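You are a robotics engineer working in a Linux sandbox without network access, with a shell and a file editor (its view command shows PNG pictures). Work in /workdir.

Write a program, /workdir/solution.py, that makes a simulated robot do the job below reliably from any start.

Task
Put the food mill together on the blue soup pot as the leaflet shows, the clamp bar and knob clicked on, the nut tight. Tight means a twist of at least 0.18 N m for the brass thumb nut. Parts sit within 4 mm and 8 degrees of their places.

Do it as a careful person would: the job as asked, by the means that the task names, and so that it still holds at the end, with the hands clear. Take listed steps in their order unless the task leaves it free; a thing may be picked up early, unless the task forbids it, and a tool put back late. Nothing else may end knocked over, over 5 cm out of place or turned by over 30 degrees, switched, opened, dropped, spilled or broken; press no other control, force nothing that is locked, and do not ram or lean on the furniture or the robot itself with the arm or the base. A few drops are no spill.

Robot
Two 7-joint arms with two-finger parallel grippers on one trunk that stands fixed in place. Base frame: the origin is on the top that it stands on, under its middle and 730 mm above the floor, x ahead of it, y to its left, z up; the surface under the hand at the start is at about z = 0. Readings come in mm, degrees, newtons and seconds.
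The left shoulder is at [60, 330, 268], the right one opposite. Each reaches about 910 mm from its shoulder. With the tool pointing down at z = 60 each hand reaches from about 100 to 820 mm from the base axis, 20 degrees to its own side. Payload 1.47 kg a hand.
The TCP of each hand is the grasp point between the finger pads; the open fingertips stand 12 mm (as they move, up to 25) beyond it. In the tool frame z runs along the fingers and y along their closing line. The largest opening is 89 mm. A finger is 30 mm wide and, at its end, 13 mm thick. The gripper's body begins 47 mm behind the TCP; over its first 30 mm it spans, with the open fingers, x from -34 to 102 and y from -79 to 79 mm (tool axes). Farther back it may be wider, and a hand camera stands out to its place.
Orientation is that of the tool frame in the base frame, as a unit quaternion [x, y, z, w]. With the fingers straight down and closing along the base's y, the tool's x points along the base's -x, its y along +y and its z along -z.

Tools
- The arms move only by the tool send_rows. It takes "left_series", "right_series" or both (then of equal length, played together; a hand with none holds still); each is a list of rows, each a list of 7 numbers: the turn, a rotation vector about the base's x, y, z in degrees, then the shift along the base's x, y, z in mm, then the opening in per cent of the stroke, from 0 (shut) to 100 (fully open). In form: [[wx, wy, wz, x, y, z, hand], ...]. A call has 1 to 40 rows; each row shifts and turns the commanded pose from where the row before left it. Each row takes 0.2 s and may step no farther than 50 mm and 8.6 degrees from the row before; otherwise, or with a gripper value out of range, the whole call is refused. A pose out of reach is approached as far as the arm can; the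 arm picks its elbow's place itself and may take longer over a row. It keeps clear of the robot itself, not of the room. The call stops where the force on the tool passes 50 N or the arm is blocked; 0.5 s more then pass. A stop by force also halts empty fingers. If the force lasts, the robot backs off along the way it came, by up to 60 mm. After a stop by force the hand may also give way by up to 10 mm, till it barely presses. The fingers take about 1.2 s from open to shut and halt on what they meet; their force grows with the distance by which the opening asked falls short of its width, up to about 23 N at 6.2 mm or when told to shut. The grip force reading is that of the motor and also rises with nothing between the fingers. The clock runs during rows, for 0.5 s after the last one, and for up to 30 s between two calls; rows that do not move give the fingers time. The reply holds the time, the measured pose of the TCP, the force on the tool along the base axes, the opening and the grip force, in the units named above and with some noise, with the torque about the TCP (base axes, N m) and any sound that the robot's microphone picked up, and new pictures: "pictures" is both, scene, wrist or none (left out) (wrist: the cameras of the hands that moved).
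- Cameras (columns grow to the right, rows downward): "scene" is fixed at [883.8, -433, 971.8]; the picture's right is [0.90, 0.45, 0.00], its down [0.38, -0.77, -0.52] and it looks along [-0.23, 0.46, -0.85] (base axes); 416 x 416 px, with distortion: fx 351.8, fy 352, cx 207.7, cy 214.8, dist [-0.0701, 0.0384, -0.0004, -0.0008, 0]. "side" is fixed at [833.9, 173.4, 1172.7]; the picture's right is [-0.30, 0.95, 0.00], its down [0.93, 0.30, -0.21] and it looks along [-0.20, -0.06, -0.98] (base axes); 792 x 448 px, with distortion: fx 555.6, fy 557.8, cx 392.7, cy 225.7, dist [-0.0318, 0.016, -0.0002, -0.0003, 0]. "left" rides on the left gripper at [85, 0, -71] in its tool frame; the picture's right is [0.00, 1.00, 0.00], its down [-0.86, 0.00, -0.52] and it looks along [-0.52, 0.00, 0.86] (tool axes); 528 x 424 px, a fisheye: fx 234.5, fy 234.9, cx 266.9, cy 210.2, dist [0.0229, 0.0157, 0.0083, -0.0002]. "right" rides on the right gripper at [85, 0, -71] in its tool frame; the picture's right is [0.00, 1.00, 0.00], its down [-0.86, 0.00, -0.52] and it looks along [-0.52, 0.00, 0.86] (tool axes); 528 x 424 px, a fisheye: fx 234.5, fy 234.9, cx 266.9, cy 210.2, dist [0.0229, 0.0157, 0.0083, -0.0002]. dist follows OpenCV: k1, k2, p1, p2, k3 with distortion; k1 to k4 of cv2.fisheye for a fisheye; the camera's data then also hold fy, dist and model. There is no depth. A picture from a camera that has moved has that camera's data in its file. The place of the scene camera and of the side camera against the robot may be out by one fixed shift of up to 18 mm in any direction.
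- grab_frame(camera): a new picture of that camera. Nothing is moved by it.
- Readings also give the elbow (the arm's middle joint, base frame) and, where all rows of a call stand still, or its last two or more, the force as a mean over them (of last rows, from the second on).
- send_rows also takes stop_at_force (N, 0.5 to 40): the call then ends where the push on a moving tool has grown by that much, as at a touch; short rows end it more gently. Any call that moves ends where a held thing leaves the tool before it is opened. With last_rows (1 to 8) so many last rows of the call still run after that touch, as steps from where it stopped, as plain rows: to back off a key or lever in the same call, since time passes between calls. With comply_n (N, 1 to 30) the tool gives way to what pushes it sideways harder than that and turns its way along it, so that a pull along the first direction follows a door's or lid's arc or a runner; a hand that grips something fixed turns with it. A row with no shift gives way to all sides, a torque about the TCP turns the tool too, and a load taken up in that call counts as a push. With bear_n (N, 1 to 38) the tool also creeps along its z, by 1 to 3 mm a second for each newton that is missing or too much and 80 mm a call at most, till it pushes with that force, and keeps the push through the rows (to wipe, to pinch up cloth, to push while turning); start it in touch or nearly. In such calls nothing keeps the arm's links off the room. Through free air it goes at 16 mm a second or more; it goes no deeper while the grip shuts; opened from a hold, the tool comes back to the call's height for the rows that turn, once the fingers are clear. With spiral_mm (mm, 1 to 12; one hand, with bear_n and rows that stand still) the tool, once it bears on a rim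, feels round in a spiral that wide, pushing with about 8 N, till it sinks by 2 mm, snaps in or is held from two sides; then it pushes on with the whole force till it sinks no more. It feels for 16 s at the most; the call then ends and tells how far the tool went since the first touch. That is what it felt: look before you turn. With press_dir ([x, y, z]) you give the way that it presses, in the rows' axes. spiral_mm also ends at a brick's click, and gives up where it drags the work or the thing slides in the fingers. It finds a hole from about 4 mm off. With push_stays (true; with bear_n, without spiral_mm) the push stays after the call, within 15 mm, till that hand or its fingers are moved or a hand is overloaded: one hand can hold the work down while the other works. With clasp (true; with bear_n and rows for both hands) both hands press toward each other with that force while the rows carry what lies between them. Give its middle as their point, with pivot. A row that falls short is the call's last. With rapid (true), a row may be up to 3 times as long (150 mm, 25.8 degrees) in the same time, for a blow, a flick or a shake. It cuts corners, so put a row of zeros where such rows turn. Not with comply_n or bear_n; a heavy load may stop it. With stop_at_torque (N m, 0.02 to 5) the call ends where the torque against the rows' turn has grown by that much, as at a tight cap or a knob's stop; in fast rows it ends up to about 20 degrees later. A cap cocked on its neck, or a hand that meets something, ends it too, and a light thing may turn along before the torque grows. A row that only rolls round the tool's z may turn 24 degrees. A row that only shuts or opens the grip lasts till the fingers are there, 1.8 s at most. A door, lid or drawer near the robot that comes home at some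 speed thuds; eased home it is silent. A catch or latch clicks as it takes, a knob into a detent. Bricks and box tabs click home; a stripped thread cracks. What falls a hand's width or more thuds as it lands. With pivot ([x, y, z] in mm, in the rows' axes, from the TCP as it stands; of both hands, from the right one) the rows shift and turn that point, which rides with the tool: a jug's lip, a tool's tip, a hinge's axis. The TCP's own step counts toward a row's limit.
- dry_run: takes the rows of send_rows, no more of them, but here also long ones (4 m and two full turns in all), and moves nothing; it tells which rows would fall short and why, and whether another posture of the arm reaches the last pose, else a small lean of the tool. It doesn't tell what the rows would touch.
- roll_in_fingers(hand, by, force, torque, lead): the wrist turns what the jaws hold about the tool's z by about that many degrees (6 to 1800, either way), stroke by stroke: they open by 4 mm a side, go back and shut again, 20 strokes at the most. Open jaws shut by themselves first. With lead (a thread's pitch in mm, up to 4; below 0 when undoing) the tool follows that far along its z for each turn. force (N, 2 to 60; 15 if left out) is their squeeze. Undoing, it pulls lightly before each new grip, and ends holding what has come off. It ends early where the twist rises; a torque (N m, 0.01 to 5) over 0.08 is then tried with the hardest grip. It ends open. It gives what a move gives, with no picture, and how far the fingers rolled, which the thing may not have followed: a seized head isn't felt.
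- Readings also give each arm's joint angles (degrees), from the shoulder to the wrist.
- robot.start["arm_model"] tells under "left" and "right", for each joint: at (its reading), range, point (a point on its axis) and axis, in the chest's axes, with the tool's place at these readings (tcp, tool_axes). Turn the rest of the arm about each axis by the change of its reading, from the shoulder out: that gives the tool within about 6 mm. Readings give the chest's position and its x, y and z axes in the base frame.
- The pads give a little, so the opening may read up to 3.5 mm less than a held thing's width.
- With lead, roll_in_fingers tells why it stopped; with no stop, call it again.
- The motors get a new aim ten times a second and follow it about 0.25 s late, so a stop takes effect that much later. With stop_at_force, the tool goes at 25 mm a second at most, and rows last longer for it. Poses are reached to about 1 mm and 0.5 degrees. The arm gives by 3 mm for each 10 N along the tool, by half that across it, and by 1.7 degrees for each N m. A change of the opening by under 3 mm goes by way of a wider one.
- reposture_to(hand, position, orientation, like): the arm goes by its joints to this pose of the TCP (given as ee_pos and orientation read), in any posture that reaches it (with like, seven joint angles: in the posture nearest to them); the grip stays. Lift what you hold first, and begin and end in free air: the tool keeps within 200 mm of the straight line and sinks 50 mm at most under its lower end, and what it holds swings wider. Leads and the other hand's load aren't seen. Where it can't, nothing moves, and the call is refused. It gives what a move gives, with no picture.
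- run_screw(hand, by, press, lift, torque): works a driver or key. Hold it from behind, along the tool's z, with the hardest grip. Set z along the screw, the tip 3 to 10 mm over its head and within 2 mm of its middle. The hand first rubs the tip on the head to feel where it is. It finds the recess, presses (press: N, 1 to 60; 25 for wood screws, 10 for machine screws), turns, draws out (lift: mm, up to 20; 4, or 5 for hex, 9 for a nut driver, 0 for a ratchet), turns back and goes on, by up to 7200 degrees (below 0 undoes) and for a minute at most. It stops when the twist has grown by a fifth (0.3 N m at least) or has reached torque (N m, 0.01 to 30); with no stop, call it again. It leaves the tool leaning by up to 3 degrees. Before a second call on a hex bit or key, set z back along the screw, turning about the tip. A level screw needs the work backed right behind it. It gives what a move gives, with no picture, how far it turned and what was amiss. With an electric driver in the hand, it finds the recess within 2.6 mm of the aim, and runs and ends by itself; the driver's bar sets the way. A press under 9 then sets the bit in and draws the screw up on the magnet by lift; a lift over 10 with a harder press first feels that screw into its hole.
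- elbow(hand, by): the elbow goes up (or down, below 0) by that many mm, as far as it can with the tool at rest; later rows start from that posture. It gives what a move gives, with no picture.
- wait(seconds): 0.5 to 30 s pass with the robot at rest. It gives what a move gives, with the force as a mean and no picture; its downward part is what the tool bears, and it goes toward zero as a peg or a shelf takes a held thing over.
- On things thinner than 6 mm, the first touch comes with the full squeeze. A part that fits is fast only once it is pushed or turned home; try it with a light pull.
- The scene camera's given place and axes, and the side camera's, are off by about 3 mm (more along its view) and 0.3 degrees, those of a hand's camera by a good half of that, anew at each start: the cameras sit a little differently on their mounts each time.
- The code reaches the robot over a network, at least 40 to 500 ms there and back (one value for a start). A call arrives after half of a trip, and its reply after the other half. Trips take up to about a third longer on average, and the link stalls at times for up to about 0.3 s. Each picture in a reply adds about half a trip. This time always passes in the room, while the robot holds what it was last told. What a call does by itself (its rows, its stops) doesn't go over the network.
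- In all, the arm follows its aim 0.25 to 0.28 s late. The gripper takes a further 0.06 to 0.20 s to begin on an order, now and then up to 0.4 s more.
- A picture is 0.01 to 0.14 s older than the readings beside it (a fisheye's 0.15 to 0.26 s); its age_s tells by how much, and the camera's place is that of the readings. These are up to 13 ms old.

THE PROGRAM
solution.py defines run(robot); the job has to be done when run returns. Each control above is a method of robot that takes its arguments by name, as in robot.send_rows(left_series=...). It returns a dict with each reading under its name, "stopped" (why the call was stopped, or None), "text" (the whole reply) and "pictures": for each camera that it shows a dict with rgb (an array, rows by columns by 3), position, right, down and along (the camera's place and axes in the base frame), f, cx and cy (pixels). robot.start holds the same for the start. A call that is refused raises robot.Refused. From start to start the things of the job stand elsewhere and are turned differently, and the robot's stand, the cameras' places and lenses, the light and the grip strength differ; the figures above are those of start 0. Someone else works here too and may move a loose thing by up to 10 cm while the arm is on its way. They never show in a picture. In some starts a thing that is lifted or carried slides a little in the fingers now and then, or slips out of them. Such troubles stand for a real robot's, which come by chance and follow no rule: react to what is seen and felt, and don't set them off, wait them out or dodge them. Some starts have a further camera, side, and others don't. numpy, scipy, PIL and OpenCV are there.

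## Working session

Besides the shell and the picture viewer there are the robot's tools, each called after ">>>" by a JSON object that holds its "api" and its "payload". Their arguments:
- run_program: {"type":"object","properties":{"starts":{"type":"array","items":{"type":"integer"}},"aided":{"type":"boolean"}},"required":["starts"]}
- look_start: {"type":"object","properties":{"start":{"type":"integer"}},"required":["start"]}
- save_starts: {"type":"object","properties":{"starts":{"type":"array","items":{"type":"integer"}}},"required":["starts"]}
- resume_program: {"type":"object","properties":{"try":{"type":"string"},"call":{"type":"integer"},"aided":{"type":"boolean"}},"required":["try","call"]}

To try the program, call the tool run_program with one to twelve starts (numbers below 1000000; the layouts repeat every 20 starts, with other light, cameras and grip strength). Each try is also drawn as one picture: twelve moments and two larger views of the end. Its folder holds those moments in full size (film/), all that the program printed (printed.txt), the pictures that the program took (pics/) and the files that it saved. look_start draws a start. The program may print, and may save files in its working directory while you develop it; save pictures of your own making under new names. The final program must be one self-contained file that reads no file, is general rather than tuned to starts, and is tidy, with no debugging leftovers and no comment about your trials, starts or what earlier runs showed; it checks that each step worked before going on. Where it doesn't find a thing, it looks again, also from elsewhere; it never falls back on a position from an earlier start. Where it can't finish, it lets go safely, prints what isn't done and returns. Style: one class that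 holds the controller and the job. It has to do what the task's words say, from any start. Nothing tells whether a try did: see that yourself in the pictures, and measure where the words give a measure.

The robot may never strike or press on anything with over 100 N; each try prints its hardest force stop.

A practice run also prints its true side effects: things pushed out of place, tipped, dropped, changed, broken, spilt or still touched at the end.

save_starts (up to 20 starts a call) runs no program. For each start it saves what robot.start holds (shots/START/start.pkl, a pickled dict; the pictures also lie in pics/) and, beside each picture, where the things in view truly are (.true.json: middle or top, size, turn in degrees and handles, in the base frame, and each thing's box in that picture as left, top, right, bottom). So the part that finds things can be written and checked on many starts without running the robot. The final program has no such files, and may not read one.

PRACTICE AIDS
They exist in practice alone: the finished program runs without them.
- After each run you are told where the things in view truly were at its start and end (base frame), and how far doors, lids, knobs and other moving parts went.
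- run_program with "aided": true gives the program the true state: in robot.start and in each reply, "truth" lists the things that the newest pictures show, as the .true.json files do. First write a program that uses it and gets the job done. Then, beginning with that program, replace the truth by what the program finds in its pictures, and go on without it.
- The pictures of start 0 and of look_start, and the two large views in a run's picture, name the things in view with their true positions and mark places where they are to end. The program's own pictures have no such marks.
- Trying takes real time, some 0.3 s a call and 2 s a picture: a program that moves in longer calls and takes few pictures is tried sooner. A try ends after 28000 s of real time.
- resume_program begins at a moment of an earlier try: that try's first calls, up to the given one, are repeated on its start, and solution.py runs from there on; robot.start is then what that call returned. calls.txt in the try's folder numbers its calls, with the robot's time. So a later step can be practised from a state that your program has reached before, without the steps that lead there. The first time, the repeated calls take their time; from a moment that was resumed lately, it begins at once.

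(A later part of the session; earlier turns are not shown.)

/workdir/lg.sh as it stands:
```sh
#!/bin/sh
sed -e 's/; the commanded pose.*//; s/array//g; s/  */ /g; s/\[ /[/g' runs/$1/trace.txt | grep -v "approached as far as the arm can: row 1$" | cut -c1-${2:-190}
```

```bash
cd /workdir && for r in 028_start15; do ./lg.sh $r 200| sed -n '/HOLD/,$p' | grep -E "step|roll|sweep|turn_nut|!" | grep -v "torque grew" | sed 's/^[0-9]*s #[0-9]* //'; done
```

```text
turn_nut 720 None holder F [0.3, 0.0, -0.7]
turn_nut 720 None holder F [-0.1, -0.5, -0.9]
turn_nut 720 None holder F [0.7, 0.7, 5.4]
turn_nut 720 82.0 holder F [-0.7, 0.0, 5.3]
turn_nut 720 23.0 holder F [1.4, -0.2, 5.3]
roll True p84 c-p+2 n-p+144 ct1 pt1
roll regrip [0.0, -0.2, -0.3]
roll open p84 c-p+2 n-p+145 ct0 pt0
roll shut p84 c-p+2 n-p+145 ct0 pt0
step 1 yaw -179.5 tq 0.08 hF [1.5, 3.0, 0.1] p84 c-p+2 n-p+144 ct0 pt0
step 1 yaw 179.7 tq 0.09 hF [1.9, 2.6, 0.3] p83 c-p+2 n-p+144 ct0 pt1
step 1 yaw 178.5 tq 0.24 hF [3.5, 1.9, 0.0] p82 c-p+2 n-p+145 ct1 pt1
roll opened p83 c-p+2 n-p+144 ct1 pt0
sweep -0.5 40 0.07 yaw 179.2 tq -0.01 True p84 c-p+2 n-p+144 ct0 pt0
sweep -0.5 40 0.1 yaw 179.7 tq 0.02 True p84 c-p+2 n-p+144 ct0 pt0
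sweep -0.5 40 0.13 yaw -167.7 tq -0.01 True p85 c-p+2 n-p+145 ct0 pt0
sweep -0.5 40 0.16 yaw -148.0 tq -0.09 False p85 c-p+2 n-p+164 ct0 pt0
sweep 1 16 1 yaw -163.7 tq 0.11 False p84 c-p+2 n-p+150 ct0 pt0
step 1 yaw -164.4 tq 0.08 hF [2.0, -0.6, -0.1] p84 c-p+2 n-p+149 ct0 pt0
step 1 yaw -165.3 tq 0.15 hF [2.2, -0.3, 0.8] p84 c-p+2 n-p+148 ct0 pt0
step 1 yaw -166.4 tq 0.14 hF [2.0, 0.7, -0.1] p84 c-p+2 n-p+147 ct0 pt0
step 1 yaw -167.4 tq 0.18 hF [3.0, 1.2, 0.4] p84 c-p+2 n-p+146 ct0 pt0
step 1 yaw -168.3 tq 0.18 hF [2.8, 0.1, -0.1] p84 c-p+2 n-p+145 ct0 pt0
step 1 yaw -169.3 tq 0.19 hF [2.6, -0.3, -0.1] p84 c-p+2 n-p+144 ct0 pt0
step 1 yaw -170.1 tq 0.18 hF [3.5, -0.2, -0.1] p83 c-p+2 n-p+144 ct0 pt0
step 1 yaw -171.2 tq 0.35 hF [4.2, -1.5, -0.1] p82 c-p+3 n-p+144 ct0 pt0
step -1 yaw -170.7 tq 0.04 hF [3.5, -1.3, -0.8] p83 c-p+2 n-p+144 ct0 pt0
step -1 yaw -169.9 tq -0.02 hF [1.2, 0.1, 0.6] p84 c-p+2 n-p+144 ct0 pt0
step -1 yaw -169.1 tq -0.1 hF [-0.3, -0.7, 0.9] p84 c-p+3 n-p+145 ct0 pt0
step -1 yaw -168.1 tq -0.14 hF [-0.6, -1.3, 0.3] p84 c-p+3 n-p+146 ct0 pt0
step -1 yaw -167.0 tq -0.13 hF [-0.3, -0.1, 0.3] p84 c-p+3 n-p+146 ct0 pt0
step -1 yaw -166.1 tq -0.08 hF [-1.4, 0.4, 0.2] p84 c-p+3 n-p+147 ct0 pt0
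step -1 yaw -165.1 tq -0.13 hF [-0.8, -0.3, 0.1] p84 c-p+3 n-p+148 ct0 pt0
step -1 yaw -164.1 tq -0.09 hF [-0.6, -0.6, 0.0] p84 c-p+3 n-p+149 ct0 pt0
step -1 yaw -163.0 tq -0.13 hF [-1.0, -0.5, 0.0] p85 c-p+2 n-p+149 ct0 pt0
step -1 yaw -162.2 tq -0.11 hF [-0.9, 0.1, 0.0] p85 c-p+2 n-p+150 ct0 pt0
step -1 yaw -161.0 tq -0.13 hF [-0.6, 0.1, 1.6] p85 c-p+2 n-p+151 ct0 pt0
step -1 yaw -160.0 tq -0.11 hF [-0.9, -0.2, 0.5] p85 c-p+2 n-p+152 ct0 pt0
step -1 yaw -159.1 tq -0.07 hF [-0.7, -0.9, -0.1] p85 c-p+2 n-p+153 ct0 pt0
step -1 yaw -158.1 tq -0.09 hF [-1.0, -0.3, 0.3] p85 c-p+2 n-p+154 ct0 pt0
step -4 yaw -153.9 tq -0.11 hF [-1.3, -0.5, 0.9] p85 c-p+2 n-p+158 ct0 pt0
step -4 yaw -150.0 tq -0.05 hF [-0.4, 0.1, 0.5] p85 c-p+2 n-p+162 ct0 pt0
step -4 yaw -146.0 tq -0.06 hF [-1.1, 0.3, -0.1] p85 c-p+2 n-p+166 ct0 pt0
step -4 yaw -141.6 tq -0.04 hF [-0.7, 0.5, 1.2] p85 c-p+2 n-p+170 ct0 pt0
roll p83 c-p+2 n-p+144 ct0 pt0 None
roll back p83 c-p+3 n-p+148 ct0 pt0 ['fingers rolled: -1.0', 'strokes: 2', 'stopped: the twist at the wrist rose to the torque asked for']
END ['pot', 'hopper', 'disc', 'paddle', 'spring', 'bar', 'crank', 'nut'] cpu 142 elbow-wall 230 j1 -19.4 steps 16
```

```bash
cd /workdir && ls && ls src runs && wc -l src/* && cat mk.sh
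```

```text
cal.pkl
cal2.pkl
cal3.pkl
cam.py
debug.py
dev.py
e1.py
e10.py
e11.py
e12.py
e13.py
e14.py
e2.py
e3.py
e4.py
e5.py
e6.py
e7.py
e8.py
e9.py
ed.py
ev.sh
exp.py
exp1.py
exp2.py
exp3.py
exp4.py
exp5.py
exp6.py
exp7.py
exp8.py
lg.sh
lib0.py
lib1.py
mk.sh
old
pics
runs
sheet.py
shots
solution.py
src
start0
t1.py
t10.py
t11.py
t12.py
t13.py
t14.py
t15.py
t16.py
t17.py
t18.py
t19.py
t2.py
t20.py
t21.py
t22.py
t23.py
t24.py
t25.py
t26.py
t27.py
t28.py
t29.py
t3.py
t30.py
t31.py
t32.py
t33.py
t34.py
t35.py
t36.py
t37.py
t38.py
t39.py
t4.py
t40.py
t41.py
t42.py
t43.py
t44.py
t5.py
t6.py
t7.py
t8.py
t9.py
trace.txt
v
worlds
runs:
002_start0
003_start0
004_start8
005_start0
005_start20
005_start40
006_start8
007_start8
008_start8
009_start8
010_start0
010_start1
010_start2
010_start3
010_start4
010_start5
010_start6
010_start7
010_start8
010_start9
011_start10
011_start11
011_start12
011_start13
011_start14
011_start15
011_start16
011_start17
011_start18
011_start19
012_start0
012_start3
012_start4
012_start9
013_start0
014_start0
015_start0
016_start3
017_start0
017_start3
017_start4
017_start8
018_start1
018_start18
018_start2
018_start5
019_start10
019_start2
019_start6
019_start7
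020_start7
021_start7
022_start19
022_start2
022_start6
022_start7
023_start11
023_start12
023_start13
023_start14
023_start15
023_start16
023_start17
024_start12
024_start16
024_start17
024_start6
025_start13
025_start17
026_start13
027_start14
028_start15

src:
a_geometry.py
b_models.py
c_vision.py
d_planning.py
e_job.py
  246 src/a_geometry.py
   89 src/b_models.py
  277 src/c_vision.py
  339 src/d_planning.py
  921 src/e_job.py
 1872 total
cat src/*.py $1 > solution.py
```

```bash
cd /workdir && cat src/e_job*
```

```text
# ------------------------------------------------------------------------------------------ job

FLAT, FREE, STANDING = (8, 8, 0.01, 0.01, 0.01, 3), (6, 6, 6, 12, 12, 12), (2, 2, 2, 0.01, 0.01, 3)
FAINT, GLIMPSED, SEEN = 0.18, 0.25, 0.35
SURVEY = (((570, 130), (470, -400)), ((470, 290), (570, -230)), ((570, 450), (470, -60)))
CLICKING = ("bar", "knob")
BAR_SEAT, NUT_SEAT = shift(z=60.2), shift(z=14.2)
LEEWAY = {"hopper": 9, "bar": 5, "knob": 5, "spring": 33}
TWIST, THREAD, STROKE, NUT_DOWN = 0.25, 1.0, 165, 181.5
POT_PLAY, SHAFT_PLAY = 4.5, 1.5


class FoodMillJob:
    """Drives the two arms and builds the mill. A step that can't be done raises RuntimeError."""

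    def __init__(self, robot):
        self.robot, self.reading = robot, robot.start
        self.arms = {hand: arm_of(robot.start, hand) for hand in HANDS}
        self.aims = {hand: self.tool(hand) for hand in HANDS}
        self.opening = dict.fromkeys(HANDS, 100.0)
        self.sounds = []
        self.mounts, self.chromas = {}, {}
        self.counter, self.wall, self.fixtures = None, math.inf, []
        self.poses, self.false_sightings, self.failed_grasps = {}, [], []
        self.hopper_costs, self.pot_place = [], None
        self.load, self.crank_holder = None, None
        self.built, self.nut_tight = [], False

    # ---- the arms

    def tool(self, hand):
        pose = shift(*self.reading[f"{hand}_ee_pos"])
        pose[:3, :3] = Rotation.from_quat(self.reading[f"{hand}_orientation"]).as_matrix()
        return pose

    def gap(self, hand):
        return self.reading[f"{hand}_finger_gap"]

    def joints(self, hand):
        return np.array(self.reading[f"{hand}_joint angles"])

    def bones(self, hand):
        return skeleton(self.arms[hand], self.joints(hand)).bones

    def reach(self, hand, point):
        return math.dist(self.arms[hand].shoulder[:2], point[:2])

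    def note(self, reply):
        """Keep a reply's readings and sounds; tells whether the call ran to its end."""
        self.reading = reply
        self.sounds += re.findall(r"heard: (.*)", reply["text"])
        return not reply["stopped"]

    def follow(self, paths, step=20, **options):
        """Move hands through their lists of poses; tells whether they got to the end.

        The joints stop a little off their aim at random, so only half of a small miss is made good by the next move.
        """
        series = {hand: rows_through([self.aims[hand], *poses], step) for hand, poses in paths.items()}
        count = max(1, *map(len, series.values()))
        series = {f"{hand}_series": [[*row, self.opening[hand]] for row in rows + [[0] * 6] * (count - len(rows))]
                  for hand, rows in series.items()}
        done = all(self.note(self.robot.send_rows(**{key: rows[i:i + 40] for key, rows in series.items()}, **options))
                   for i in range(0, count, 40))
        for hand, poses in paths.items():
            tool = self.tool(hand)
            if not done or apart(tool, [self.aims[hand], *poses][-1]) > 3.5:
                self.aims[hand] = tool
            elif poses:
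                self.aims[hand] = midway(poses[-1], tool)
        return done

    def move(self, hand, pose, step=20, **options):
        return self.follow({hand: [pose]}, step, **options)

    def set_gap(self, hand, gap):
        self.opening[hand] = float(min(100, gap / 0.89))
        self.follow({hand: []})

    def steer_elbow(self, hand, poses):
        """With the tool at rest, swing an elbow to where the arm gets through the coming poses clear of everything."""
        aim = self.aims[hand]
        steps = elbow_swing(self.arms[hand], self.joints(hand), [aim, *poses], self.heights(), self.bones(OTHER[hand]))
        with contextlib.suppress(self.robot.Refused):
            for angles in steps:
                done = self.note(self.robot.reposture_to(hand=hand, position=aim[:3, 3].tolist(), like=angles.tolist(),
                                                         orientation=Rotation.from_matrix(aim[:3, :3]).as_quat().tolist()))
                self.aims[hand] = self.tool(hand)
                if not done:
                    return

    def outline(self, hand):
        """Points of the gripper and its load in the tool's frame."""
        gap = 2 * round(max(self.gap(hand), self.opening[hand] * 0.89) / 2)
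        points = [gripper(gap, gap).skin]
        if self.load and self.load.hand == hand:
            points.append(carry(inverse(self.load.grip), thinned(MODELS[self.load.name].skin, 600)))
        return np.vstack(points)

    def travel(self, hand, goal, raised=False, onward=()):
        """Go to a pose over everything in the way; with raised, end as far above it as that takes.

        The elbow is steered to suit a short advance from there, and the onward poses after that.
        """
        arm, points, step = self.arms[hand], self.outline(hand), 20 if self.load else 32
        heights, onward = widened(self.heights(), 16) + 14, [goal @ shift(z=50), *onward]
        if raised:
            goal = lifted(arm, goal, points, heights)
        if apart(self.tool(hand), goal) > 130:
            heights = np.maximum(heights, terrain(self.things(*self.built)).max() + 14)
            if self.crank_holder:
                holder = np.vstack([self.bones(OTHER[hand]), carry(self.tool(OTHER[hand]), between(Z * -132, Z * -72, 20))])
                heights = np.maximum(heights, widened(terrain([(SimpleNamespace(skin=holder), shift(z=110))]), 80))
        for _ in range(2):
            poses = route(arm, self.aims[hand], arm.side * self.joints(hand)[6], goal, points, heights, step)
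            legs = np.array_split(poses, math.ceil(len(poses) * step / 180))
            for leg in legs:
                self.steer_elbow(hand, [*leg[::-2][::-1], *(onward if leg is legs[-1] else ())])
                before = self.aims[hand]
                if not self.follow({hand: list(leg)}, 1.4 * step):
                    break
            else:
                return
            if self.load and not self.holds():
                return
            self.move(hand, before, 12)
            heights = widened(heights, 10) + 30
        raise RuntimeError(f"the {hand} arm's way is blocked")

    def park(self, hand):
        """Take a hand to its own side of the counter."""
        side = HANDS[hand]
        home = level((420, self.counter[1, 3] + 420 * side, 340), 90 * side) @ DOWN
        if apart(self.tool(hand), home) > 20:
            self.opening[hand] = 100.0
            self.travel(hand, home)

    # ---- the cameras

    def shots(self, hands):
        self.follow({hand: [] for hand in hands}, pictures="wrist")
        return [(hand, self.reading["pictures"][hand], self.tool(hand), self.gap(hand)) for hand in hands]

    def view_of(self, hand, picture, tool, gap):
        return add_colours(make_view(picture, tool, self.mounts[hand], gap), self.chromas[hand])

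    def look(self, hand):
        view = self.view_of(*self.shots([hand])[0])
        if self.crank_holder:
            view.covers.append((gripper(8, 8), self.tool(self.crank_holder)))
        return view

    def look_from(self, hand, *poses):
        """Views from these poses, each swung about the point before the fingers as far as the arm needs."""
        views, arm, heights = [], self.arms[hand], self.heights()
        for pose in poses:
            point = carry(pose, Z * 70)
            swung = {angle: shift(*point) @ turn(unit(np.cross(Z, arm.shoulder - point)) * angle) @ shift(*-point) @ pose
                     for angle in (0, 8, 16, 26, 38, -10, -20, -32)}
            angle = min(swung, key=lambda angle: min(strain(arm, swung[angle], 0, heights), 50) + abs(angle) / 5)
            self.travel(hand, swung[angle], raised=True)
            views.append(self.look(hand))
        return views

    def calibrate(self, shots):
        for hand in HANDS:
            own = [shot[1:] for shot in shots if shot[0] == hand]
            self.mounts[hand] = find_mount([picture for picture, _, _ in own])
            self.chromas[hand] = counter_chroma([make_view(picture, tool, self.mounts[hand], gap)
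                                                 for picture, tool, gap in own])

    def survey(self, nearer=0):
        """Views of the whole counter from both hands, from places that are nearer to the robot by so much."""
        if self.counter is not None:
            for hand in HANDS:
                self.park(hand)
        shots = self.shots(HANDS)
        for places in SURVEY:
            goals = {hand: level((x - nearer, y, 290 + nearer / 3), 90 * side) @ DOWN
                     for (hand, side), (x, y) in zip(HANDS.items(), places)}
            for hand, goal in goals.items():
                self.steer_elbow(hand, [midway(self.aims[hand], goal), goal])
            self.follow({hand: [goal] for hand, goal in goals.items()}, 48)
            shots += self.shots(HANDS)
        if not self.mounts:
            self.calibrate(shots)
        return [self.view_of(*shot) for shot in shots]

    def over_mill(self, height=235):
        """Views into the mill from three sides."""
        over = carry(self.poses["pot"], Z * height)
        hand = min(HANDS, key=lambda hand: self.reach(hand, over))
        self.park(OTHER[hand])
        self.opening[hand] = 100.0
        return self.look_from(hand, *[level(over, heading(over - self.arms[hand].shoulder) + yaw) @ DOWN @ shift(-25)
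                                      for yaw in (75, 180, 285)])

    def beside(self, hand, tool, offset):
        """The tool pose moved along its closing line, to the side that suits the arm."""
        heights = self.heights()

        def cost(share):
            pose = tool @ shift(y=offset * share)
            return (min(strain(self.arms[hand], pose, 0, heights), 50) + apart(pose, self.tool(hand)) / 300
                    - min(headroom(heights, carry(pose, self.outline(hand))), 20) / 10 - 30 * abs(share))
        return tool @ shift(y=offset * min((1, -1, 0.5, -0.5, 0), key=cost))

    # ---- what is where

    def things(self, *without):
        held = self.load.name if self.load else None
        return [(MODELS[name], pose) for name, pose in self.poses.items() if name != held and name not in without]

    def heights(self, *without):
        return terrain(self.fixtures + self.things(*without), self.wall)

    def on_counter(self, points, margin):
        x, y, _ = carry(inverse(self.counter), points).T
        return (x < -margin) & (abs(y) < 603 - margin)

    def map_counter(self, views):
        """Find the counter, the leaflet and the boards; tells whether all were there."""
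        def match(name, window, floor=0):
            model = MODELS[name]
            return refine(model, guesses(model, views, window, floor, self.fixtures[:1], 5), views, FLAT, self.fixtures[:1])

        self.fixtures = []
        counter, score = match("counter", ((420, 640), (-300, 300)))
        if score < GLIMPSED:
            return False
        front, middle = counter[:2, 3]
        for name, window, floor in (("leaflet", ((60, 380), (-400, 450)), 2.3), ("board", ((200, front), (middle, middle + 600)), 0),
                                    ("board", ((200, front), (middle - 600, middle)), 0)):
            pose, score = match(name, window, floor)
            if score < GLIMPSED:
                return False
            self.fixtures.append((MODELS[name], pose))
        ways = [board @ turn(Z * yaw) for _, board in self.fixtures[1:] for yaw in (0, 180)]
        self.fixtures.append((MODELS["fittings"], refine(MODELS["fittings"], ways, views, (1, 1, 0.1, 0.01, 0.01, 0.1))[0]))
        self.counter, self.wall = counter, middle + 585
        leaflet = carry(self.fixtures[0][1], MODELS["leaflet"].points)
        for arm in self.arms.values():
            arm.ridge = leaflet[leaflet[:, 2] > 190]
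        return True

    def search(self, name, views, around=None, floor=4):
        """Look for a thing that lies at a floor's height, near a point or all over the counter; gives its pose and score."""
        model, others = MODELS[name], self.fixtures[:1] + self.things(name)
        front, middle = self.counter[:2, 3]
        window = ((150, front + 20), (middle - 603, middle + 603)) if around is None else [(at - 135, at + 135) for at in around[:2]]
        false = [(model, pose) for other, pose in self.false_sightings if other == name][:-1]
        taken = terrain([(thing, shift(z=20) @ pose) for thing, pose in self.things(name, *self.built) + false])

        def free(points):
            return self.on_counter(points, -5) & (taken[cells(points)] == 0)

        def plausible(pose):
            skin = carry(pose, model.skin)
            on_mill = self.built and np.linalg.norm(skin.mean(axis=0)[:2] - self.poses["pot"][:2, 3]) < 85
            return free(skin).mean() > 0.55 and -9 < skin[:, 2].min() < (190 if on_mill else 24)

        poses = guesses(model, views, window, floor, others, 10, free) + ([self.poses[name]] if name in self.poses else [])
        if floor > 50:
            poses.append(self.seat(name, self.yaws(name)[0]))
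        pose, score = refine(model, poses, views, FREE, others, plausible)
        if score and name == "knob":
            other_way = refine(model, [pose @ END_FOR_END[name]], views, FREE, others, plausible)
            pose, score = other_way if other_way[1] > score else (pose, score)
        if score and name == "spring":
            pose = self.settle_spring(pose if tilt_of(pose) < 90 else pose @ END_FOR_END[name], views, others)
        elif score and tilt_of(pose) < 14:
            upright, upright_score = refine(model, [levelled(pose, model.middle)], views, STANDING, others)
            pose = upright if upright_score > 0.93 * score else pose
        return pose, score

    def settle_spring(self, pose, views, others):
        """The coils mislead a free fit: fit a spring that is near enough to it as standing or lying flat on its floor."""
        model, tilt = MODELS["spring"], 90 * round(tilt_of(pose) / 90)
        middle = carry(pose, model.middle)
        flat = level(middle, heading(pose[:3, 2])) @ turn(Y * tilt) @ shift(*-model.middle)
        floor = terrain(self.fixtures)[cells(middle[None])][0]
        sink = carry(flat, model.skin)[:, 2].min() - floor + (0.5 if tilt else 0)
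        if abs(tilt_of(pose) - tilt) > 16 or sink > 6:
            return pose
        sight = views[-1].eye - middle
        flat = shift(*(-sink / sight[2] * sight)) @ flat
        return fit_edges(model, flat, views, (2, 2, 0.1, 0.01, 0.01, 3), (3, 2, 2), others)[0]

    def take_stock(self, views):
        """Find all that isn't built yet on the counter; gives the scores."""
        scores = {}
        for name in ("pot", "hopper", "disc", "paddle", "bar", "knob", "nut", "crank", "spring"):
            if name not in self.built:
                pose, scores[name] = self.search(name, views)
                if scores[name] > GLIMPSED:
                    self.poses[name] = level((*pose[:2, 3], 0)) if name == "pot" else pose
< truncated lines 299-610 >
...ns):
            last, misses = below is stations[-1], []
            while True:
                self.move(load.hand, offset @ above @ load.grip, 8)
                self.move(load.hand, offset @ below @ shift(z=-4 * last) @ load.grip, 5 if above is stations[0] else 2.5,
                          stop_at_force=3)
                if not self.holds():
                    return False
                left = (self.held_pose() - below)[:3, 3]
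                if left[2] < (LEEWAY.get(load.name, 2.7) if last else 2.7):
                    break
                misses.append(left[:2])
                if len(misses) == 10 or len(misses) % 4 == 2 and not self.measure_grip(self.look(load.hand)):
                    return False
                offset = shift(*likeliest_offset(misses, self.tool(load.hand)[:3, 1]))
        return True

    def clicked(self, heard):
        """Whether there was a click since so many sounds had been heard."""
        return any(re.search("snap|click", sound) for sound in self.sounds[heard:])

    def fit_on(self):
        """Put the load on the mill; tells whether it went home."""
        hand, clicks, heard = self.load.hand, self.load.name in CLICKING, len(self.sounds)
        for _ in range(3):
            stations = self.aim()
            if not stations:
                return False
            down = self.lower(stations)
            for force in (8, 15, 25) if down and clicks else ():
                if not self.clicked(heard):
                    self.move(hand, shift(z=-10) @ self.tool(hand), 1.5, stop_at_force=force)
            if self.clicked(heard) if clicks else down:
                return True
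            if not self.holds():
                return False
            self.move(hand, placed(self.tool(hand), (stations[0] @ self.load.grip)[:3, 3]), 6)
        return False

    def sits_right(self, name, views):
        """Measure a part that was put on the mill, and tell whether it is in its place."""
        if name != "hopper":
            self.track(views)
        fits = [fit_edges(MODELS[name], start, views, (2, 2, 2, 3, 3, 3), (6, 4, 2, 2), self.things(name))
                for start in (self.nearest_seat(name, self.poses[name]), self.poses[name])]
        self.poses[name], score = max(fits, key=lambda fit: fit[1])
        return score > GLIMPSED and self.in_place(name)

    def attempt(self, name):
        """Pick a part up and put it on the mill, or down for a better grasp; tells whether it is now in its place."""
        if name not in CLICKING and self.in_place(name) and self.sits_right(name, self.over_mill()):
            return True
        plan = self.approach(name)
        if not plan or not self.pick_up(plan):
            return False
        if not plan.final or not self.fit_on():
            self.set_down(plan.pose if plan.final else plan.goal)
            return False
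        self.release()
        tool = self.tool(plan.hand)
        views = self.look_from(plan.hand, tool, self.beside(plan.hand, tool, 60))
        return name in self.poses and (self.sits_right(name, views) or name in CLICKING)

    def graspable(self, name, heights):
        pose = squared(name, self.poses[name])
        return self.best_move(name, pose, [(0, pose)], 40, heights=heights).cost < math.inf

    def shut_in(self, name):
        """Whether a part lies so near the pot that the fingers won't get at it beside the mill."""
        pot, order = self.poses["pot"], list(PARTS)
        heights = np.maximum(self.heights(*order[:order.index(name) + 1]), terrain([(MILL, pot)]))
        return apart(self.poses[name], pot) < 170 and not self.graspable(name, heights)

    def make_room(self):
        """Lay aside the parts that the mill would shut in."""
        for name in 2 * list(PARTS)[1:]:
            if name in self.poses and self.shut_in(name):
                with contextlib.suppress(RuntimeError):
                    plan = self.approach(name)
                    if plan and self.pick_up(plan):
                        self.set_down(plan.goal)
                if self.load:
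                    self.set_down(self.load.pose)

    def slide_mill(self, step):
        """Take the hopper by its rim and push the mill, with the pot, along the counter."""
        plan = plan_push(self.poses["hopper"], step, self.arms, self.heights("hopper"))
        if plan.cost == math.inf:
            raise RuntimeError("the mill can't be pushed")
        hand = plan.hand
        self.park(OTHER[hand])
        if self.close_at(hand, plan.grasp, 22) and 2 < self.gap(hand) < 10:
            before = self.tool(hand)
            self.move(hand, shift(*step) @ self.aims[hand], 4, stop_at_force=15)
            for name in self.built[1:]:
                self.poses[name] = shift(*(self.tool(hand) - before)[:2, 3]) @ self.poses[name]
            self.follow_pot()
        self.let_go(hand, 22)
        self.track(self.over_mill())
        self.follow_pot()

    def make_way(self, name):
        """Push the mill away from a part if that has come to lie too close to it for the fingers."""
        pot, rest = self.poses["pot"], self.heights(name, *self.built)
        away = (pot[:3, 3] - carry(self.poses[name], MODELS[name].middle)) * (1, 1, 0)
        if not 72 < np.linalg.norm(away) < 230 or self.graspable(name, self.heights(name)):
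            return
        mill = [(MODELS[each], self.poses[each]) for each in self.built]
        skin, wide = np.vstack([carry(at, model.skin) for model, at in mill]), widened(rest, 10)
        for length, swerve in itertools.product((55, 85), (0, 25, -25, 50, -50, 75, -75)):
            step = carry(turn(Z * (heading(away) + swerve)), X * length)
            heights = np.maximum(rest, terrain([(model, shift(*step) @ at) for model, at in mill]))
            if (self.on_counter(carry(pot, step), 100) and min(headroom(wide, skin + step * share) for share in (0.5, 1)) > -2
                    and self.graspable(name, heights)):
                self.pot_place = pot if self.pot_place is None else self.pot_place
                self.slide_mill(step)
                return

    def bring_back(self):
        """Push a mill that has made way back to where the pot stood."""
        for _ in range(3):
            if self.pot_place is not None and apart(self.poses["pot"], self.pot_place) > 15:
                self.slide_mill((self.pot_place - self.poses["pot"])[:3, 3] * (1, 1, 0))
        self.pot_place = None

    def put_on(self, name):
        setbacks = 0
        for _ in range(12):
            self.find(name)
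            try:
                if self.attempt(name):
                    return
            except RuntimeError:
                setbacks += 1
                if setbacks == 3:
                    raise
                if self.load:
                    self.set_down(self.load.pose)
                elif "hopper" in self.built and name in self.poses:
                    self.make_way(name)
                self.poses.pop(name, None)
        raise RuntimeError(f"the {name} won't go in its place")

    # ---- the nut

    def hold_crank(self, plan):
        """Take the crank's pin in one hand's fingers; tells whether it is held."""
        hand = plan.holder
        self.park(plan.turner)
        self.opening[hand] = 36 / 0.89
        self.travel(hand, plan.hold @ shift(z=-60))
        if self.move(hand, plan.hold @ shift(z=-8), 5, stop_at_force=3) and self.move(hand, plan.hold, 3, stop_at_force=3):
            self.set_gap(hand, 0)
        self.crank_holder = hand
        return 4 < self.gap(hand) < 19

    def free_crank(self):
        hand, self.crank_holder = self.crank_holder, None
        self.let_go(hand, 36)

    def reach_nut(self, hand, grasp, roll=0):
        """Lower the open fingers round the nut, ready for a roll of so many degrees; tells whether they got there."""
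        self.set_gap(hand, 42)
        self.travel(hand, shift(z=25) @ grasp, onward=[grasp @ turn(Z * roll * share) for share in np.linspace(0.2, 1, 5)])
        if self.move(hand, shift(z=6) @ grasp, 5, stop_at_force=3):
            self.move(hand, grasp, 2, stop_at_force=3)
        return apart(self.tool(hand), grasp) < 3

    def turn_nut(self, hand, grasp, by):
        """Roll the nut in the fingers; gives how far they rolled until the twist rose, or None if it didn't."""
        twist = None
        if self.reach_nut(hand, grasp, math.copysign(STROKE, by)):
            self.note(self.robot.roll_in_fingers(hand=hand, by=by, force=15, torque=TWIST, lead=math.copysign(THREAD, by)))
            self.aims[hand] = self.tool(hand)
            twist = self.reading["fingers rolled"] if "twist" in self.reading["text"] else None
        self.let_go(hand, 42, 25)
        return twist

    def screw_down(self, plan):
        """Turn the nut until it is seen to be down and has twice met the twist; tells whether it came to that."""
        hand, twists = plan.turner, [None, None]
        for _ in range(10):
            over = placed(plan.twist, carry(self.poses["nut"], Z * 73))
            self.opening[hand] = 100.0
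            views = self.look_from(hand, over @ turn(Z * 80), over)
            if not self.track(views) or not self.measure("nut", views):
                return False
            self.follow_pot()
            stuck, down = None not in twists[-2:], self.poses["nut"][2, 3] < NUT_DOWN
            if stuck and down and twists[-1] < 60:
                self.nut_tight = True
                self.poses["crank"] = level(self.poses["nut"][:3, 3], yaw_of(self.poses["crank"])) @ inverse(NUT_SEAT)
                self.measure("crank", views)
                return True
            cocked = stuck and not down
            twist = self.turn_nut(hand, placed(plan.twist, carry(self.poses["nut"], Z * 28)), -180 if cocked else 720)
            twists.append(None if cocked else twist)
        return False

    def tighten(self):
        """Turn the nut tight with one hand while the other keeps the crank and its shaft from turning along."""
        wide, failed = widened(terrain(self.fixtures), 30), []
        while len(failed) < 4:
            plan = plan_tightening(self.poses["crank"], self.arms, self.heights(), wide, failed)
            if plan.cost == math.inf:
                break
            tight = self.hold_crank(plan) and self.screw_down(plan)
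            self.free_crank()
            if tight:
                return
            failed.append(plan)
            views = self.over_mill()
            self.track(views)
            for name in ("crank", "nut"):
                self.measure(name, views)
        raise RuntimeError("the nut won't come tight")

    # ---- the whole job

    def inspect(self):
        """Measure the finished mill; gives its way to the pot's middle, and the shaft's turn to where the leaflet has it."""
        for height in (255, 285, 315):
            views = self.over_mill(height)
            if not (self.track(views) and self.measure("bar", views) and self.measure("crank", views)):
                continue
            crank = self.poses["crank"]
            self.poses["knob"] = crank @ PARTS["knob"].seat
            self.poses["paddle"] = level((*crank[:2, 3], seat_height("paddle")), yaw_of(crank))
            if self.measure("knob", views):
                self.measure_blade(views)
                self.follow_pot()
                astray = np.mean([wrap(self.yaws("paddle")[0] - yaw_of(self.poses[name])) for name in ("paddle", "crank")])
                return (self.poses["pot"] - self.poses["hopper"])[:3, 3] * (1, 1, 0), astray
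        raise RuntimeError("the finished mill can't be made out")

    def true_up(self):
        """Take the mill by its tight nut, slide it to the middle of the pot and set the crank square.

        The closing fingers turn the nut a little, by the same each time, which the next turn allows for.
        """
        (off, astray), allowance = self.inspect(), 0
        for _ in range(4):
            if np.linalg.norm(off) < 1.7 and abs(astray) < 2.5:
                break
            over, heights = carry(self.poses["nut"], Z * 28), self.heights()
            hand, grasp = min(((hand, level(over, yaw_of(self.poses["crank"]) + half) @ DOWN) for hand in HANDS for half in (0, 180)),
                              key=lambda way: min(strain(self.arms[way[0]], way[1], 0, heights), 50) + self.reach(way[0], over) / 100)
            self.park(OTHER[hand])
            if self.reach_nut(hand, grasp):
                self.set_gap(hand, 0)
                goal = level((*self.poses["pot"][:2, 3], over[2]), yaw_of(grasp @ DOWN) + astray + allowance) @ DOWN
                self.move(hand, shift(*unit(off) * SHAFT_PLAY) @ goal, 2, stop_at_force=12)
                self.move(hand, goal, 2, stop_at_force=12)
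                self.poses["crank"] = self.poses["crank"] @ turn(Z * astray)
            self.let_go(hand, 42, 25)
            off, astray = self.inspect()
            allowance += astray
        bar = inverse(self.poses["hopper"]) @ self.poses["bar"]
        if np.linalg.norm(off) > 3.5 or abs(astray) > 5 or apart(bar, BAR_SEAT) > 3.5 or not self.in_place("knob"):
            raise RuntimeError("the mill doesn't sit true on the pot")

    def build(self):
        for nearer in (0, 120, -90):
            views = self.survey(nearer)
            if self.map_counter(views):
                break
        else:
            raise RuntimeError("the counter can't be made out")
        self.take_stock(views)
        self.find("pot")
        self.built.append("pot")
        self.make_room()
        for name in PARTS:
            self.put_on(name)
            self.built.append(name)
            self.failed_grasps.clear()
            print(f"The {name} is on.")
            self.bring_back()
            if name == "nut":
                self.tighten()
                print("The nut is tight.")
        self.true_up()

    def finish(self):
        """Put down what is held and take both hands away."""
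        regardless = contextlib.suppress(RuntimeError, self.robot.Refused)
        with regardless:
            if self.load:
                self.set_down(self.load.pose)
        with regardless:
            if self.load:
                self.release()
            if self.crank_holder:
                self.free_crank()
        for hand in HANDS:
            with regardless:
                self.park(hand)

    def run(self):
        try:
            self.build()
            print("The food mill is put together.")
        except (RuntimeError, self.robot.Refused) as error:
            undone = [f"putting the {name} on" for name in PARTS if name not in self.built]
            undone += ["tightening the nut"] * (not self.nut_tight) + ["setting the mill true"]
            print(f"Stopped: {error}. Not done: {', '.join(undone)}.")
        if self.counter is not None:
            self.finish()


def run(robot):
    FoodMillJob(robot).run()
```

```bash
cd /workdir && sed -n 295,615p src/e_job.py
```

```text
            if name not in self.built:
                pose, scores[name] = self.search(name, views)
                if scores[name] > GLIMPSED:
                    self.poses[name] = level((*pose[:2, 3], 0)) if name == "pot" else pose
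        return scores

    def find(self, name):
        """Look over the counter and into the mill, again and from elsewhere, until a thing is found."""
        for nearer in (0, 120, -90):
            if name in self.poses:
                return
            views = self.survey(nearer)
            if self.built:
                self.track(views)
            best = max(self.take_stock(views)[name], GLIMPSED)
            if self.built and best < 0.55:
                views += self.over_mill()
                self.track(views)
                for floor in (4, 76, 92, 144):
                    pose, score = self.search(name, views, self.poses["pot"][:3, 3], floor)
                    if score > best:
                        self.poses[name], best = pose, score
        if name not in self.poses:
            raise RuntimeError(f"the {name} is nowhere to be seen")

    def track(self, views):
        """Bring the poses of the mill as built so far up to date; tells whether it was found.

        The hopper hides the pot, which is taken to stay put where the hopper has only slid a little.
        """
        large = [name for name in self.built if name in ("hopper", "bar")] or ["pot"]
        motion, score = fit_together([(MODELS[name], self.poses[name]) for name in large], views,
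                                     (4, 4, 0.3, 0.05, 0.05, 3), (10, 5, 3, 2))
        if score < GLIMPSED:
            model, known = MODELS[large[0]], self.poses[large[0]]
            window = [(at - 135, at + 135) for at in carry(known, model.middle)[:2]]
            pose, score = refine(model, guesses(model, views, window, known[2, 3], (), 5), views, FLAT)
            if score < GLIMPSED:
                return False
            motion = pose @ inverse(known)
        pot = self.poses["pot"]
        for name in self.built:
            self.poses[name] = motion @ self.poses[name]
        if "hopper" in self.built and apart(pot, self.poses["pot"]) < 9:
            self.poses["pot"] = pot
        return True

    def follow_pot(self):
        """A hopper that has slid by more than its play in the pot has dragged the pot along."""
        slid = (self.poses["hopper"] - self.poses["pot"])[:3, 3] * (1, 1, 0)
        self.poses["pot"] = shift(*unit(slid) * max(np.linalg.norm(slid) - POT_PLAY, 0)) @ self.poses["pot"]

    def measure(self, name, views):
        """Measure closely how a part that is built in stands; the crank is of one piece with a tight nut."""
        piece = {name: shift(), "nut": NUT_SEAT} if name == "crank" and self.nut_tight else {name: shift()}
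        lean = {"paddle": 0.8, "crank": 0.3 if self.nut_tight else 3, "nut": 2}.get(name, 0.3)
        spread, fits = (1.5, 1.5, 3 if name == "nut" else 0.7, lean, lean, 0.1 if name == "paddle" else 3), []
        for yaw in (0, 6, -6) if name == "crank" else (0,):
            start = levelled(self.poses[name], MODELS[name].middle) @ turn(Z * yaw)
            motion, score = fit_together([(MODELS[each], start @ seat) for each, seat in piece.items()], views, spread,
                                         (5, 3, 2, 2), self.things(*piece))
            fits.append((motion @ start, score))
        pose, score = max(fits, key=lambda fit: fit[1])
        if score > GLIMPSED:
            self.poses.update({each: pose @ seat for each, seat in piece.items()})
            if name == "paddle":
                self.measure_blade(views)
        return score > GLIMPSED

    def measure_blade(self, views):
        """The paddle is nearly round, so its yaw is taken from the two ends of its blade."""
        paddle = self.poses["paddle"]
        fits = [fit_edges(BLADE_ENDS, paddle @ turn(Z * yaw), views, (0.3, 0.3, 0.3, 0.1, 0.1, 3), (3, 2, 2), self.things(), paddle)
                for yaw in range(-12, 13, 3)]
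        pose, score = max(fits, key=lambda fit: fit[1] - askew(fit[0], paddle) / 100)
        if score > GLIMPSED:
            self.poses["paddle"] = paddle @ turn(Z * wrap(yaw_of(pose) - yaw_of(paddle)))

    def seat(self, name, yaw):
        """Where a part belongs on the mill, turned to a yaw."""
        pose = self.poses[PARTS[name].base] @ PARTS[name].seat
        pose[2, 3] = seat_height(name)
        return pose @ turn(Z * (yaw - yaw_of(pose)))

    def yaws(self, name):
        """The yaws that the leaflet allows a part."""
        if name == "bar":
            return [yaw_of(self.poses["hopper"]) + half for half in (0, 180)]
        if name == "paddle":
            return [yaw_of(self.poses["hopper"]) - 90]
        return [yaw_of(self.poses["paddle"])] if name == "crank" else AROUND

    def nearest_seat(self, name, pose):
        return self.seat(name, min(self.yaws(name), key=lambda yaw: abs(wrap(yaw - yaw_of(pose)))))

    def in_place(self, name):
        error = inverse(self.nearest_seat(name, self.poses[name])) @ self.poses[name]
        return (math.hypot(*error[:2, 3]) < 5 and abs(error[2, 3]) < 3.5 and tilt_of(error) < 7
                and (name in ROUND or name == "hopper" or abs(yaw_of(error)) < 7))

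    def goals(self, name):
        """The poses in which a part may be let go on the mill, each with a cost.

        The hopper's yaw has to suit the tightening of the nut, and keep its handle away from over the other parts.
        """
        seats = [self.seat(name, yaw) for yaw in self.yaws(name)]
        if name == "spring":
            return [(drop / 8, seat @ shift(z=drop)) for drop in (12, 26, 40) for seat in seats]
        if name != "hopper":
            return [(0, seat) for seat in seats]
        if not self.hopper_costs:
            heights = terrain(self.fixtures, self.wall)
            wide = widened(heights, 30)
            waiting = np.array([carry(pose, model.middle)[:2] for model, pose in self.things("pot", name)]).reshape(-1, 2)
            for seat in seats:
                handle = carry(seat, MODELS[name].patch)
                cost = 2 * plan_tightening(seat @ shift(z=93.7) @ turn(Z * -90), self.arms, heights, wide).cost
                cost += np.sum(np.maximum(75 - cdist(waiting, handle[:, :2]).min(axis=1), 0) ** 2) / 100
                self.hopper_costs.append(cost if headroom(wide, handle) > 10 else math.inf)
        return list(zip(self.hopper_costs, seats))

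    def resting_places(self, name):
        """Flat places in easy reach and away from tall things, where a part may be put down for a new grasp."""
        heights, model = self.heights(name), MODELS[name]
        square = np.ones((2 * int((np.linalg.norm(model.skin[:, :2], axis=1).max() + 25) / CELL) + 1,) * 2, np.uint8)
        high, low = cv2.dilate(heights, square), cv2.erode(heights, square)
        grid = np.stack(np.meshgrid(np.arange(360, 680, 20.0), np.arange(-400, 500, 20.0), 0), axis=-1).reshape(-1, 3)
        grid[:, 2] = high[cells(grid)]
        free = [at for at in grid[(grid[:, 2] < 10) & (grid[:, 2] - low[cells(grid)] < 1)] if self.on_counter(at, 70)]
        room = CELL * cv2.distanceTransform((heights < 50).astype(np.uint8), cv2.DIST_L2, 3)

        def cost(at):
            return abs(min(self.reach(hand, at) for hand in HANDS) - 470) - 2 * min(room[cells(at[None])][0], 200)

        places = []
        for at in sorted(free, key=cost):
            if len(places) < 4 and all(np.linalg.norm(at - other) > 120 for other in places):
                places.append(at)
        return [[level(at, yaw) for yaw in AROUND[::3]] for at in places]

    # ---- picking a part up

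    def best_move(self, name, pose, goals, rise, hands=HANDS, heights=None):
        arms = {hand: (self.arms[hand], self.tool(hand)) for hand in hands}
        heights = self.heights(name) if heights is None else heights
        poses = [pose, pose @ END_FOR_END[name]] if name == "spring" else [pose]
        return min((plan_move(name, squared(name, pose), goals, rise, arms, heights, self.failed_grasps) for pose in poses),
                   key=lambda plan: plan.cost)

    def plan(self, name, hands=HANDS, rough=False):
        """A grasp that takes a part to its place on the mill, or else to where it can be grasped better, or None.

        A part whose turn hasn't come is only laid elsewhere. With rough, only the arms' reach counts.
        """
        due = list(PARTS).index(name) < len(self.built)
        pose, goals, rise = self.poses[name], self.goals(name) if due else [], PARTS[name].gates[0]
        move_to = functools.partial(self.best_move, name, pose, hands=hands, heights=self.heights(name) - 500 * rough)
        plan = move_to(goals, rise)
        final = plan.cost < math.inf
        if not final and hands is HANDS:
            places = self.resting_places(name)
            plan = move_to([(rank, at) for rank, place in enumerate(places) for at in place], 40)
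            lying = shift(z=0.5) @ marks(MODELS[name], squared(name, pose))[0]
            for place in places:
                turns = [at @ lying for at in place]
                if plan.cost == math.inf and move_to([(0, at) for at in turns], 40).cost < math.inf:
                    plan = move_to([(self.best_move(name, at, goals, rise).cost if due else 0, at) for at in turns], 40)
        plan.final = final
        return plan if plan.cost < math.inf else None

    def approach(self, name):
        """Look at a part closely from two places over it; gives the grasp for it as it truly lies, or None."""
        plan = self.plan(name) or self.plan(name, rough=True)
        for _ in range(3):
            if not plan:
                raise RuntimeError(f"there is no way to grasp the {name}")
            hand, grasp, model = plan.hand, plan.pose @ plan.grip, MODELS[name]
            self.park(OTHER[hand])
            self.opening[hand] = 100.0
            views = self.look_from(hand, self.beside(hand, grasp @ shift(z=-90), 70), grasp @ shift(z=-55))
            expected = carry(self.poses[name], model.middle)
            pose, score = self.search(name, views, expected, max(4, carry(self.poses[name], model.skin)[:, 2].min() - 8))
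            moved = np.linalg.norm(carry(pose, model.middle) - expected) if score else math.inf
            if score < (GLIMPSED if moved < 10 else SEEN):
                self.false_sightings.append((name, self.poses.pop(name)))
                return None
            self.poses[name] = grounded(model, pose)
            plan = self.plan(name, [hand]) or self.plan(name)
            if plan and plan.hand == hand and moved < 25:
                return plan
        return None

    def holds(self):
        return abs(self.gap(self.load.hand) - self.load.width) < 4

    def held_pose(self):
        return self.tool(self.load.hand) @ inverse(self.load.grip)

    def measure_grip(self, view):
        """Find how the load lies in the fingers; tells whether it is there and fit to be placed."""
        load, model = self.load, MODELS[self.load.name]
        expected = view.tool @ inverse(load.grip)
        frame = level(carry(view.tool, (0, 0, 12)), heading(view.tool[:3, 1]) - 90)
        slips, spread, trust = [shift(), shift(z=-5), turn(Y * 8), turn(Y * -8)], (0.8, 0.4, 2.5, 1.5, 3, 3), 0.04
        if load.name == "spring":
            slips, spread, trust = slips[:2], (0.1, 0.4, 0.8, 0.5, 0.3, 3), 0.15
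        if load.name == "hopper":
            slips, spread, trust = slips + [turn(X * sag) for sag in (3, -3, 6, -6)], (0.8, 0.8, 1.5, 4, 3, 3), 0.02
        fits = [fit_edges(model, frame @ slip @ inverse(frame) @ expected, [view], spread, (6, 4, 2, 2), frame=frame)
                for slip in slips]
        pose, score = max(fits, key=lambda fit: fit[1] + trust * (fit is fits[0]))
        if score < FAINT or not self.holds():
            return False
        load.grip = inverse(pose) @ view.tool
        return True

    def close_at(self, hand, grasp, gap):
        """Bring the fingers, opened to a gap, to a grasp and shut them; tells whether they got there."""
        self.opening[hand] = gap / 0.89
        if askew(self.tool(hand), grasp) > 12 or apart(self.tool(hand), grasp) > 80:
            self.travel(hand, grasp @ shift(z=-55), raised=True)
        self.set_gap(hand, gap)
        for height, step in ((42, 5), (6, 5), (0, 2)):
            free = self.move(hand, grasp @ shift(z=-height), step, stop_at_force=4)
            if not free:
                break
        if apart(self.tool(hand), grasp) > 4:
            return False
        if not free:
            self.move(hand, shift(z=1.5) @ self.tool(hand))
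        self.set_gap(hand, 0)
        return True

    def pick_up(self, plan):
        hand, grasp = plan.hand, plan.pose @ plan.grip
        if self.close_at(hand, grasp, plan.gap):
            self.load = plan
            plan.grip = inverse(plan.pose) @ self.tool(hand)
            if self.holds():
                self.move(hand, shift(z=25) @ self.aims[hand], 10)
                if self.measure_grip(self.look(hand)):
                    return True
                if self.holds():
                    self.move(hand, grasp, 3, stop_at_force=3)
        self.failed_grasps.append(grasp)
        self.let_go(hand, plan.gap)
        return False

    def let_go(self, hand, gap, by=50):
        """Open the fingers and draw them back."""
        self.set_gap(hand, gap)
        self.load = None
        self.move(hand, self.aims[hand] @ shift(z=-by), 12)
        self.opening[hand] = 100.0

    def set_down(self, goal):
        """Lay the load down at a pose."""
        load = self.load
        if self.holds():
            self.travel(load.hand, goal @ load.grip, raised=True)
        if self.holds():
            self.measure_grip(self.look(load.hand))
            self.move(load.hand, shift(z=20) @ goal @ load.grip, 5, stop_at_force=3)
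            self.move(load.hand, shift(z=-12) @ goal @ load.grip, 2.5, stop_at_force=3)
        self.release()

    def release(self):
        """Let go of the load and keep where it is, unless it has left the fingers before."""
        load = self.load
        if self.holds():
            self.poses[load.name] = self.held_pose()
        else:
            print(f"The {load.name} slipped out of the fingers.")
            del self.poses[load.name]
        self.let_go(load.hand, load.width + 12)

    # ---- putting a part on the mill

    def aim(self):
        """Carry the load over its place and look at both; gives the stations on the way down, or None.

        A hand that leans far takes its first look standing upright, as it judges distance badly from the side.
        """
        load, spec = self.load, PARTS[self.load.name]
        drop = (inverse(self.seat(load.name, 0)) @ load.goal)[2, 3] if load.name == "spring" else 0
        for _ in range(3):
            seat = self.seat(load.name, yaw_of(load.goal))
            first = hover = seat @ shift(z=spec.gates[0]) @ load.grip
            if angle_between(hover[:3, 2], -Z) > 40:
                first = placed(swing(hover[:3, 2], -Z) @ hover, hover[:3, 3])
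            views = self.look_from(load.hand, self.beside(load.hand, first, min(70, MODELS[load.name].radius + 15)))
            if not self.holds():
                return None
            self.travel(load.hand, hover)
            views.append(self.look(load.hand))
            if not self.measure_grip(views[-1]):
                return None
            for view in views:
                view.covers.append((MODELS[load.name], view.tool @ inverse(load.grip)))
            if self.track(views) and apart(seat, self.seat(load.name, 0)) < 12:
                break
        else:
            return None
        if spec.base != "pot":
            self.measure(spec.base, views)
        seat = self.nearest_seat(load.name, load.goal)
        stations = [seat @ shift(z=height) for height in spec.gates]
        if load.name == "bar":
            seat = level((self.poses["hopper"] @ BAR_SEAT)[:3, 3], yaw_of(seat))
            stations.append(seat @ shift(z=spec.gates[-1]))
        return stations + [seat @ shift(z=drop)]

    def lower(self, stations):
        """Lower the load through the stations till it touches; where it catches, try again a little to the side."""
        load, offset = self.load, shift()
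        for above, below in itertools.pairwise(stations):
            last, misses = below is stations[-1], []
            while True:
                self.move(load.hand, offset @ above @ load.grip, 8)
                self.move(load.hand, offset @ below @ shift(z=-4 * last) @ load.grip, 5 if above is stations[0] else 2.5,
                          stop_at_force=3)
```

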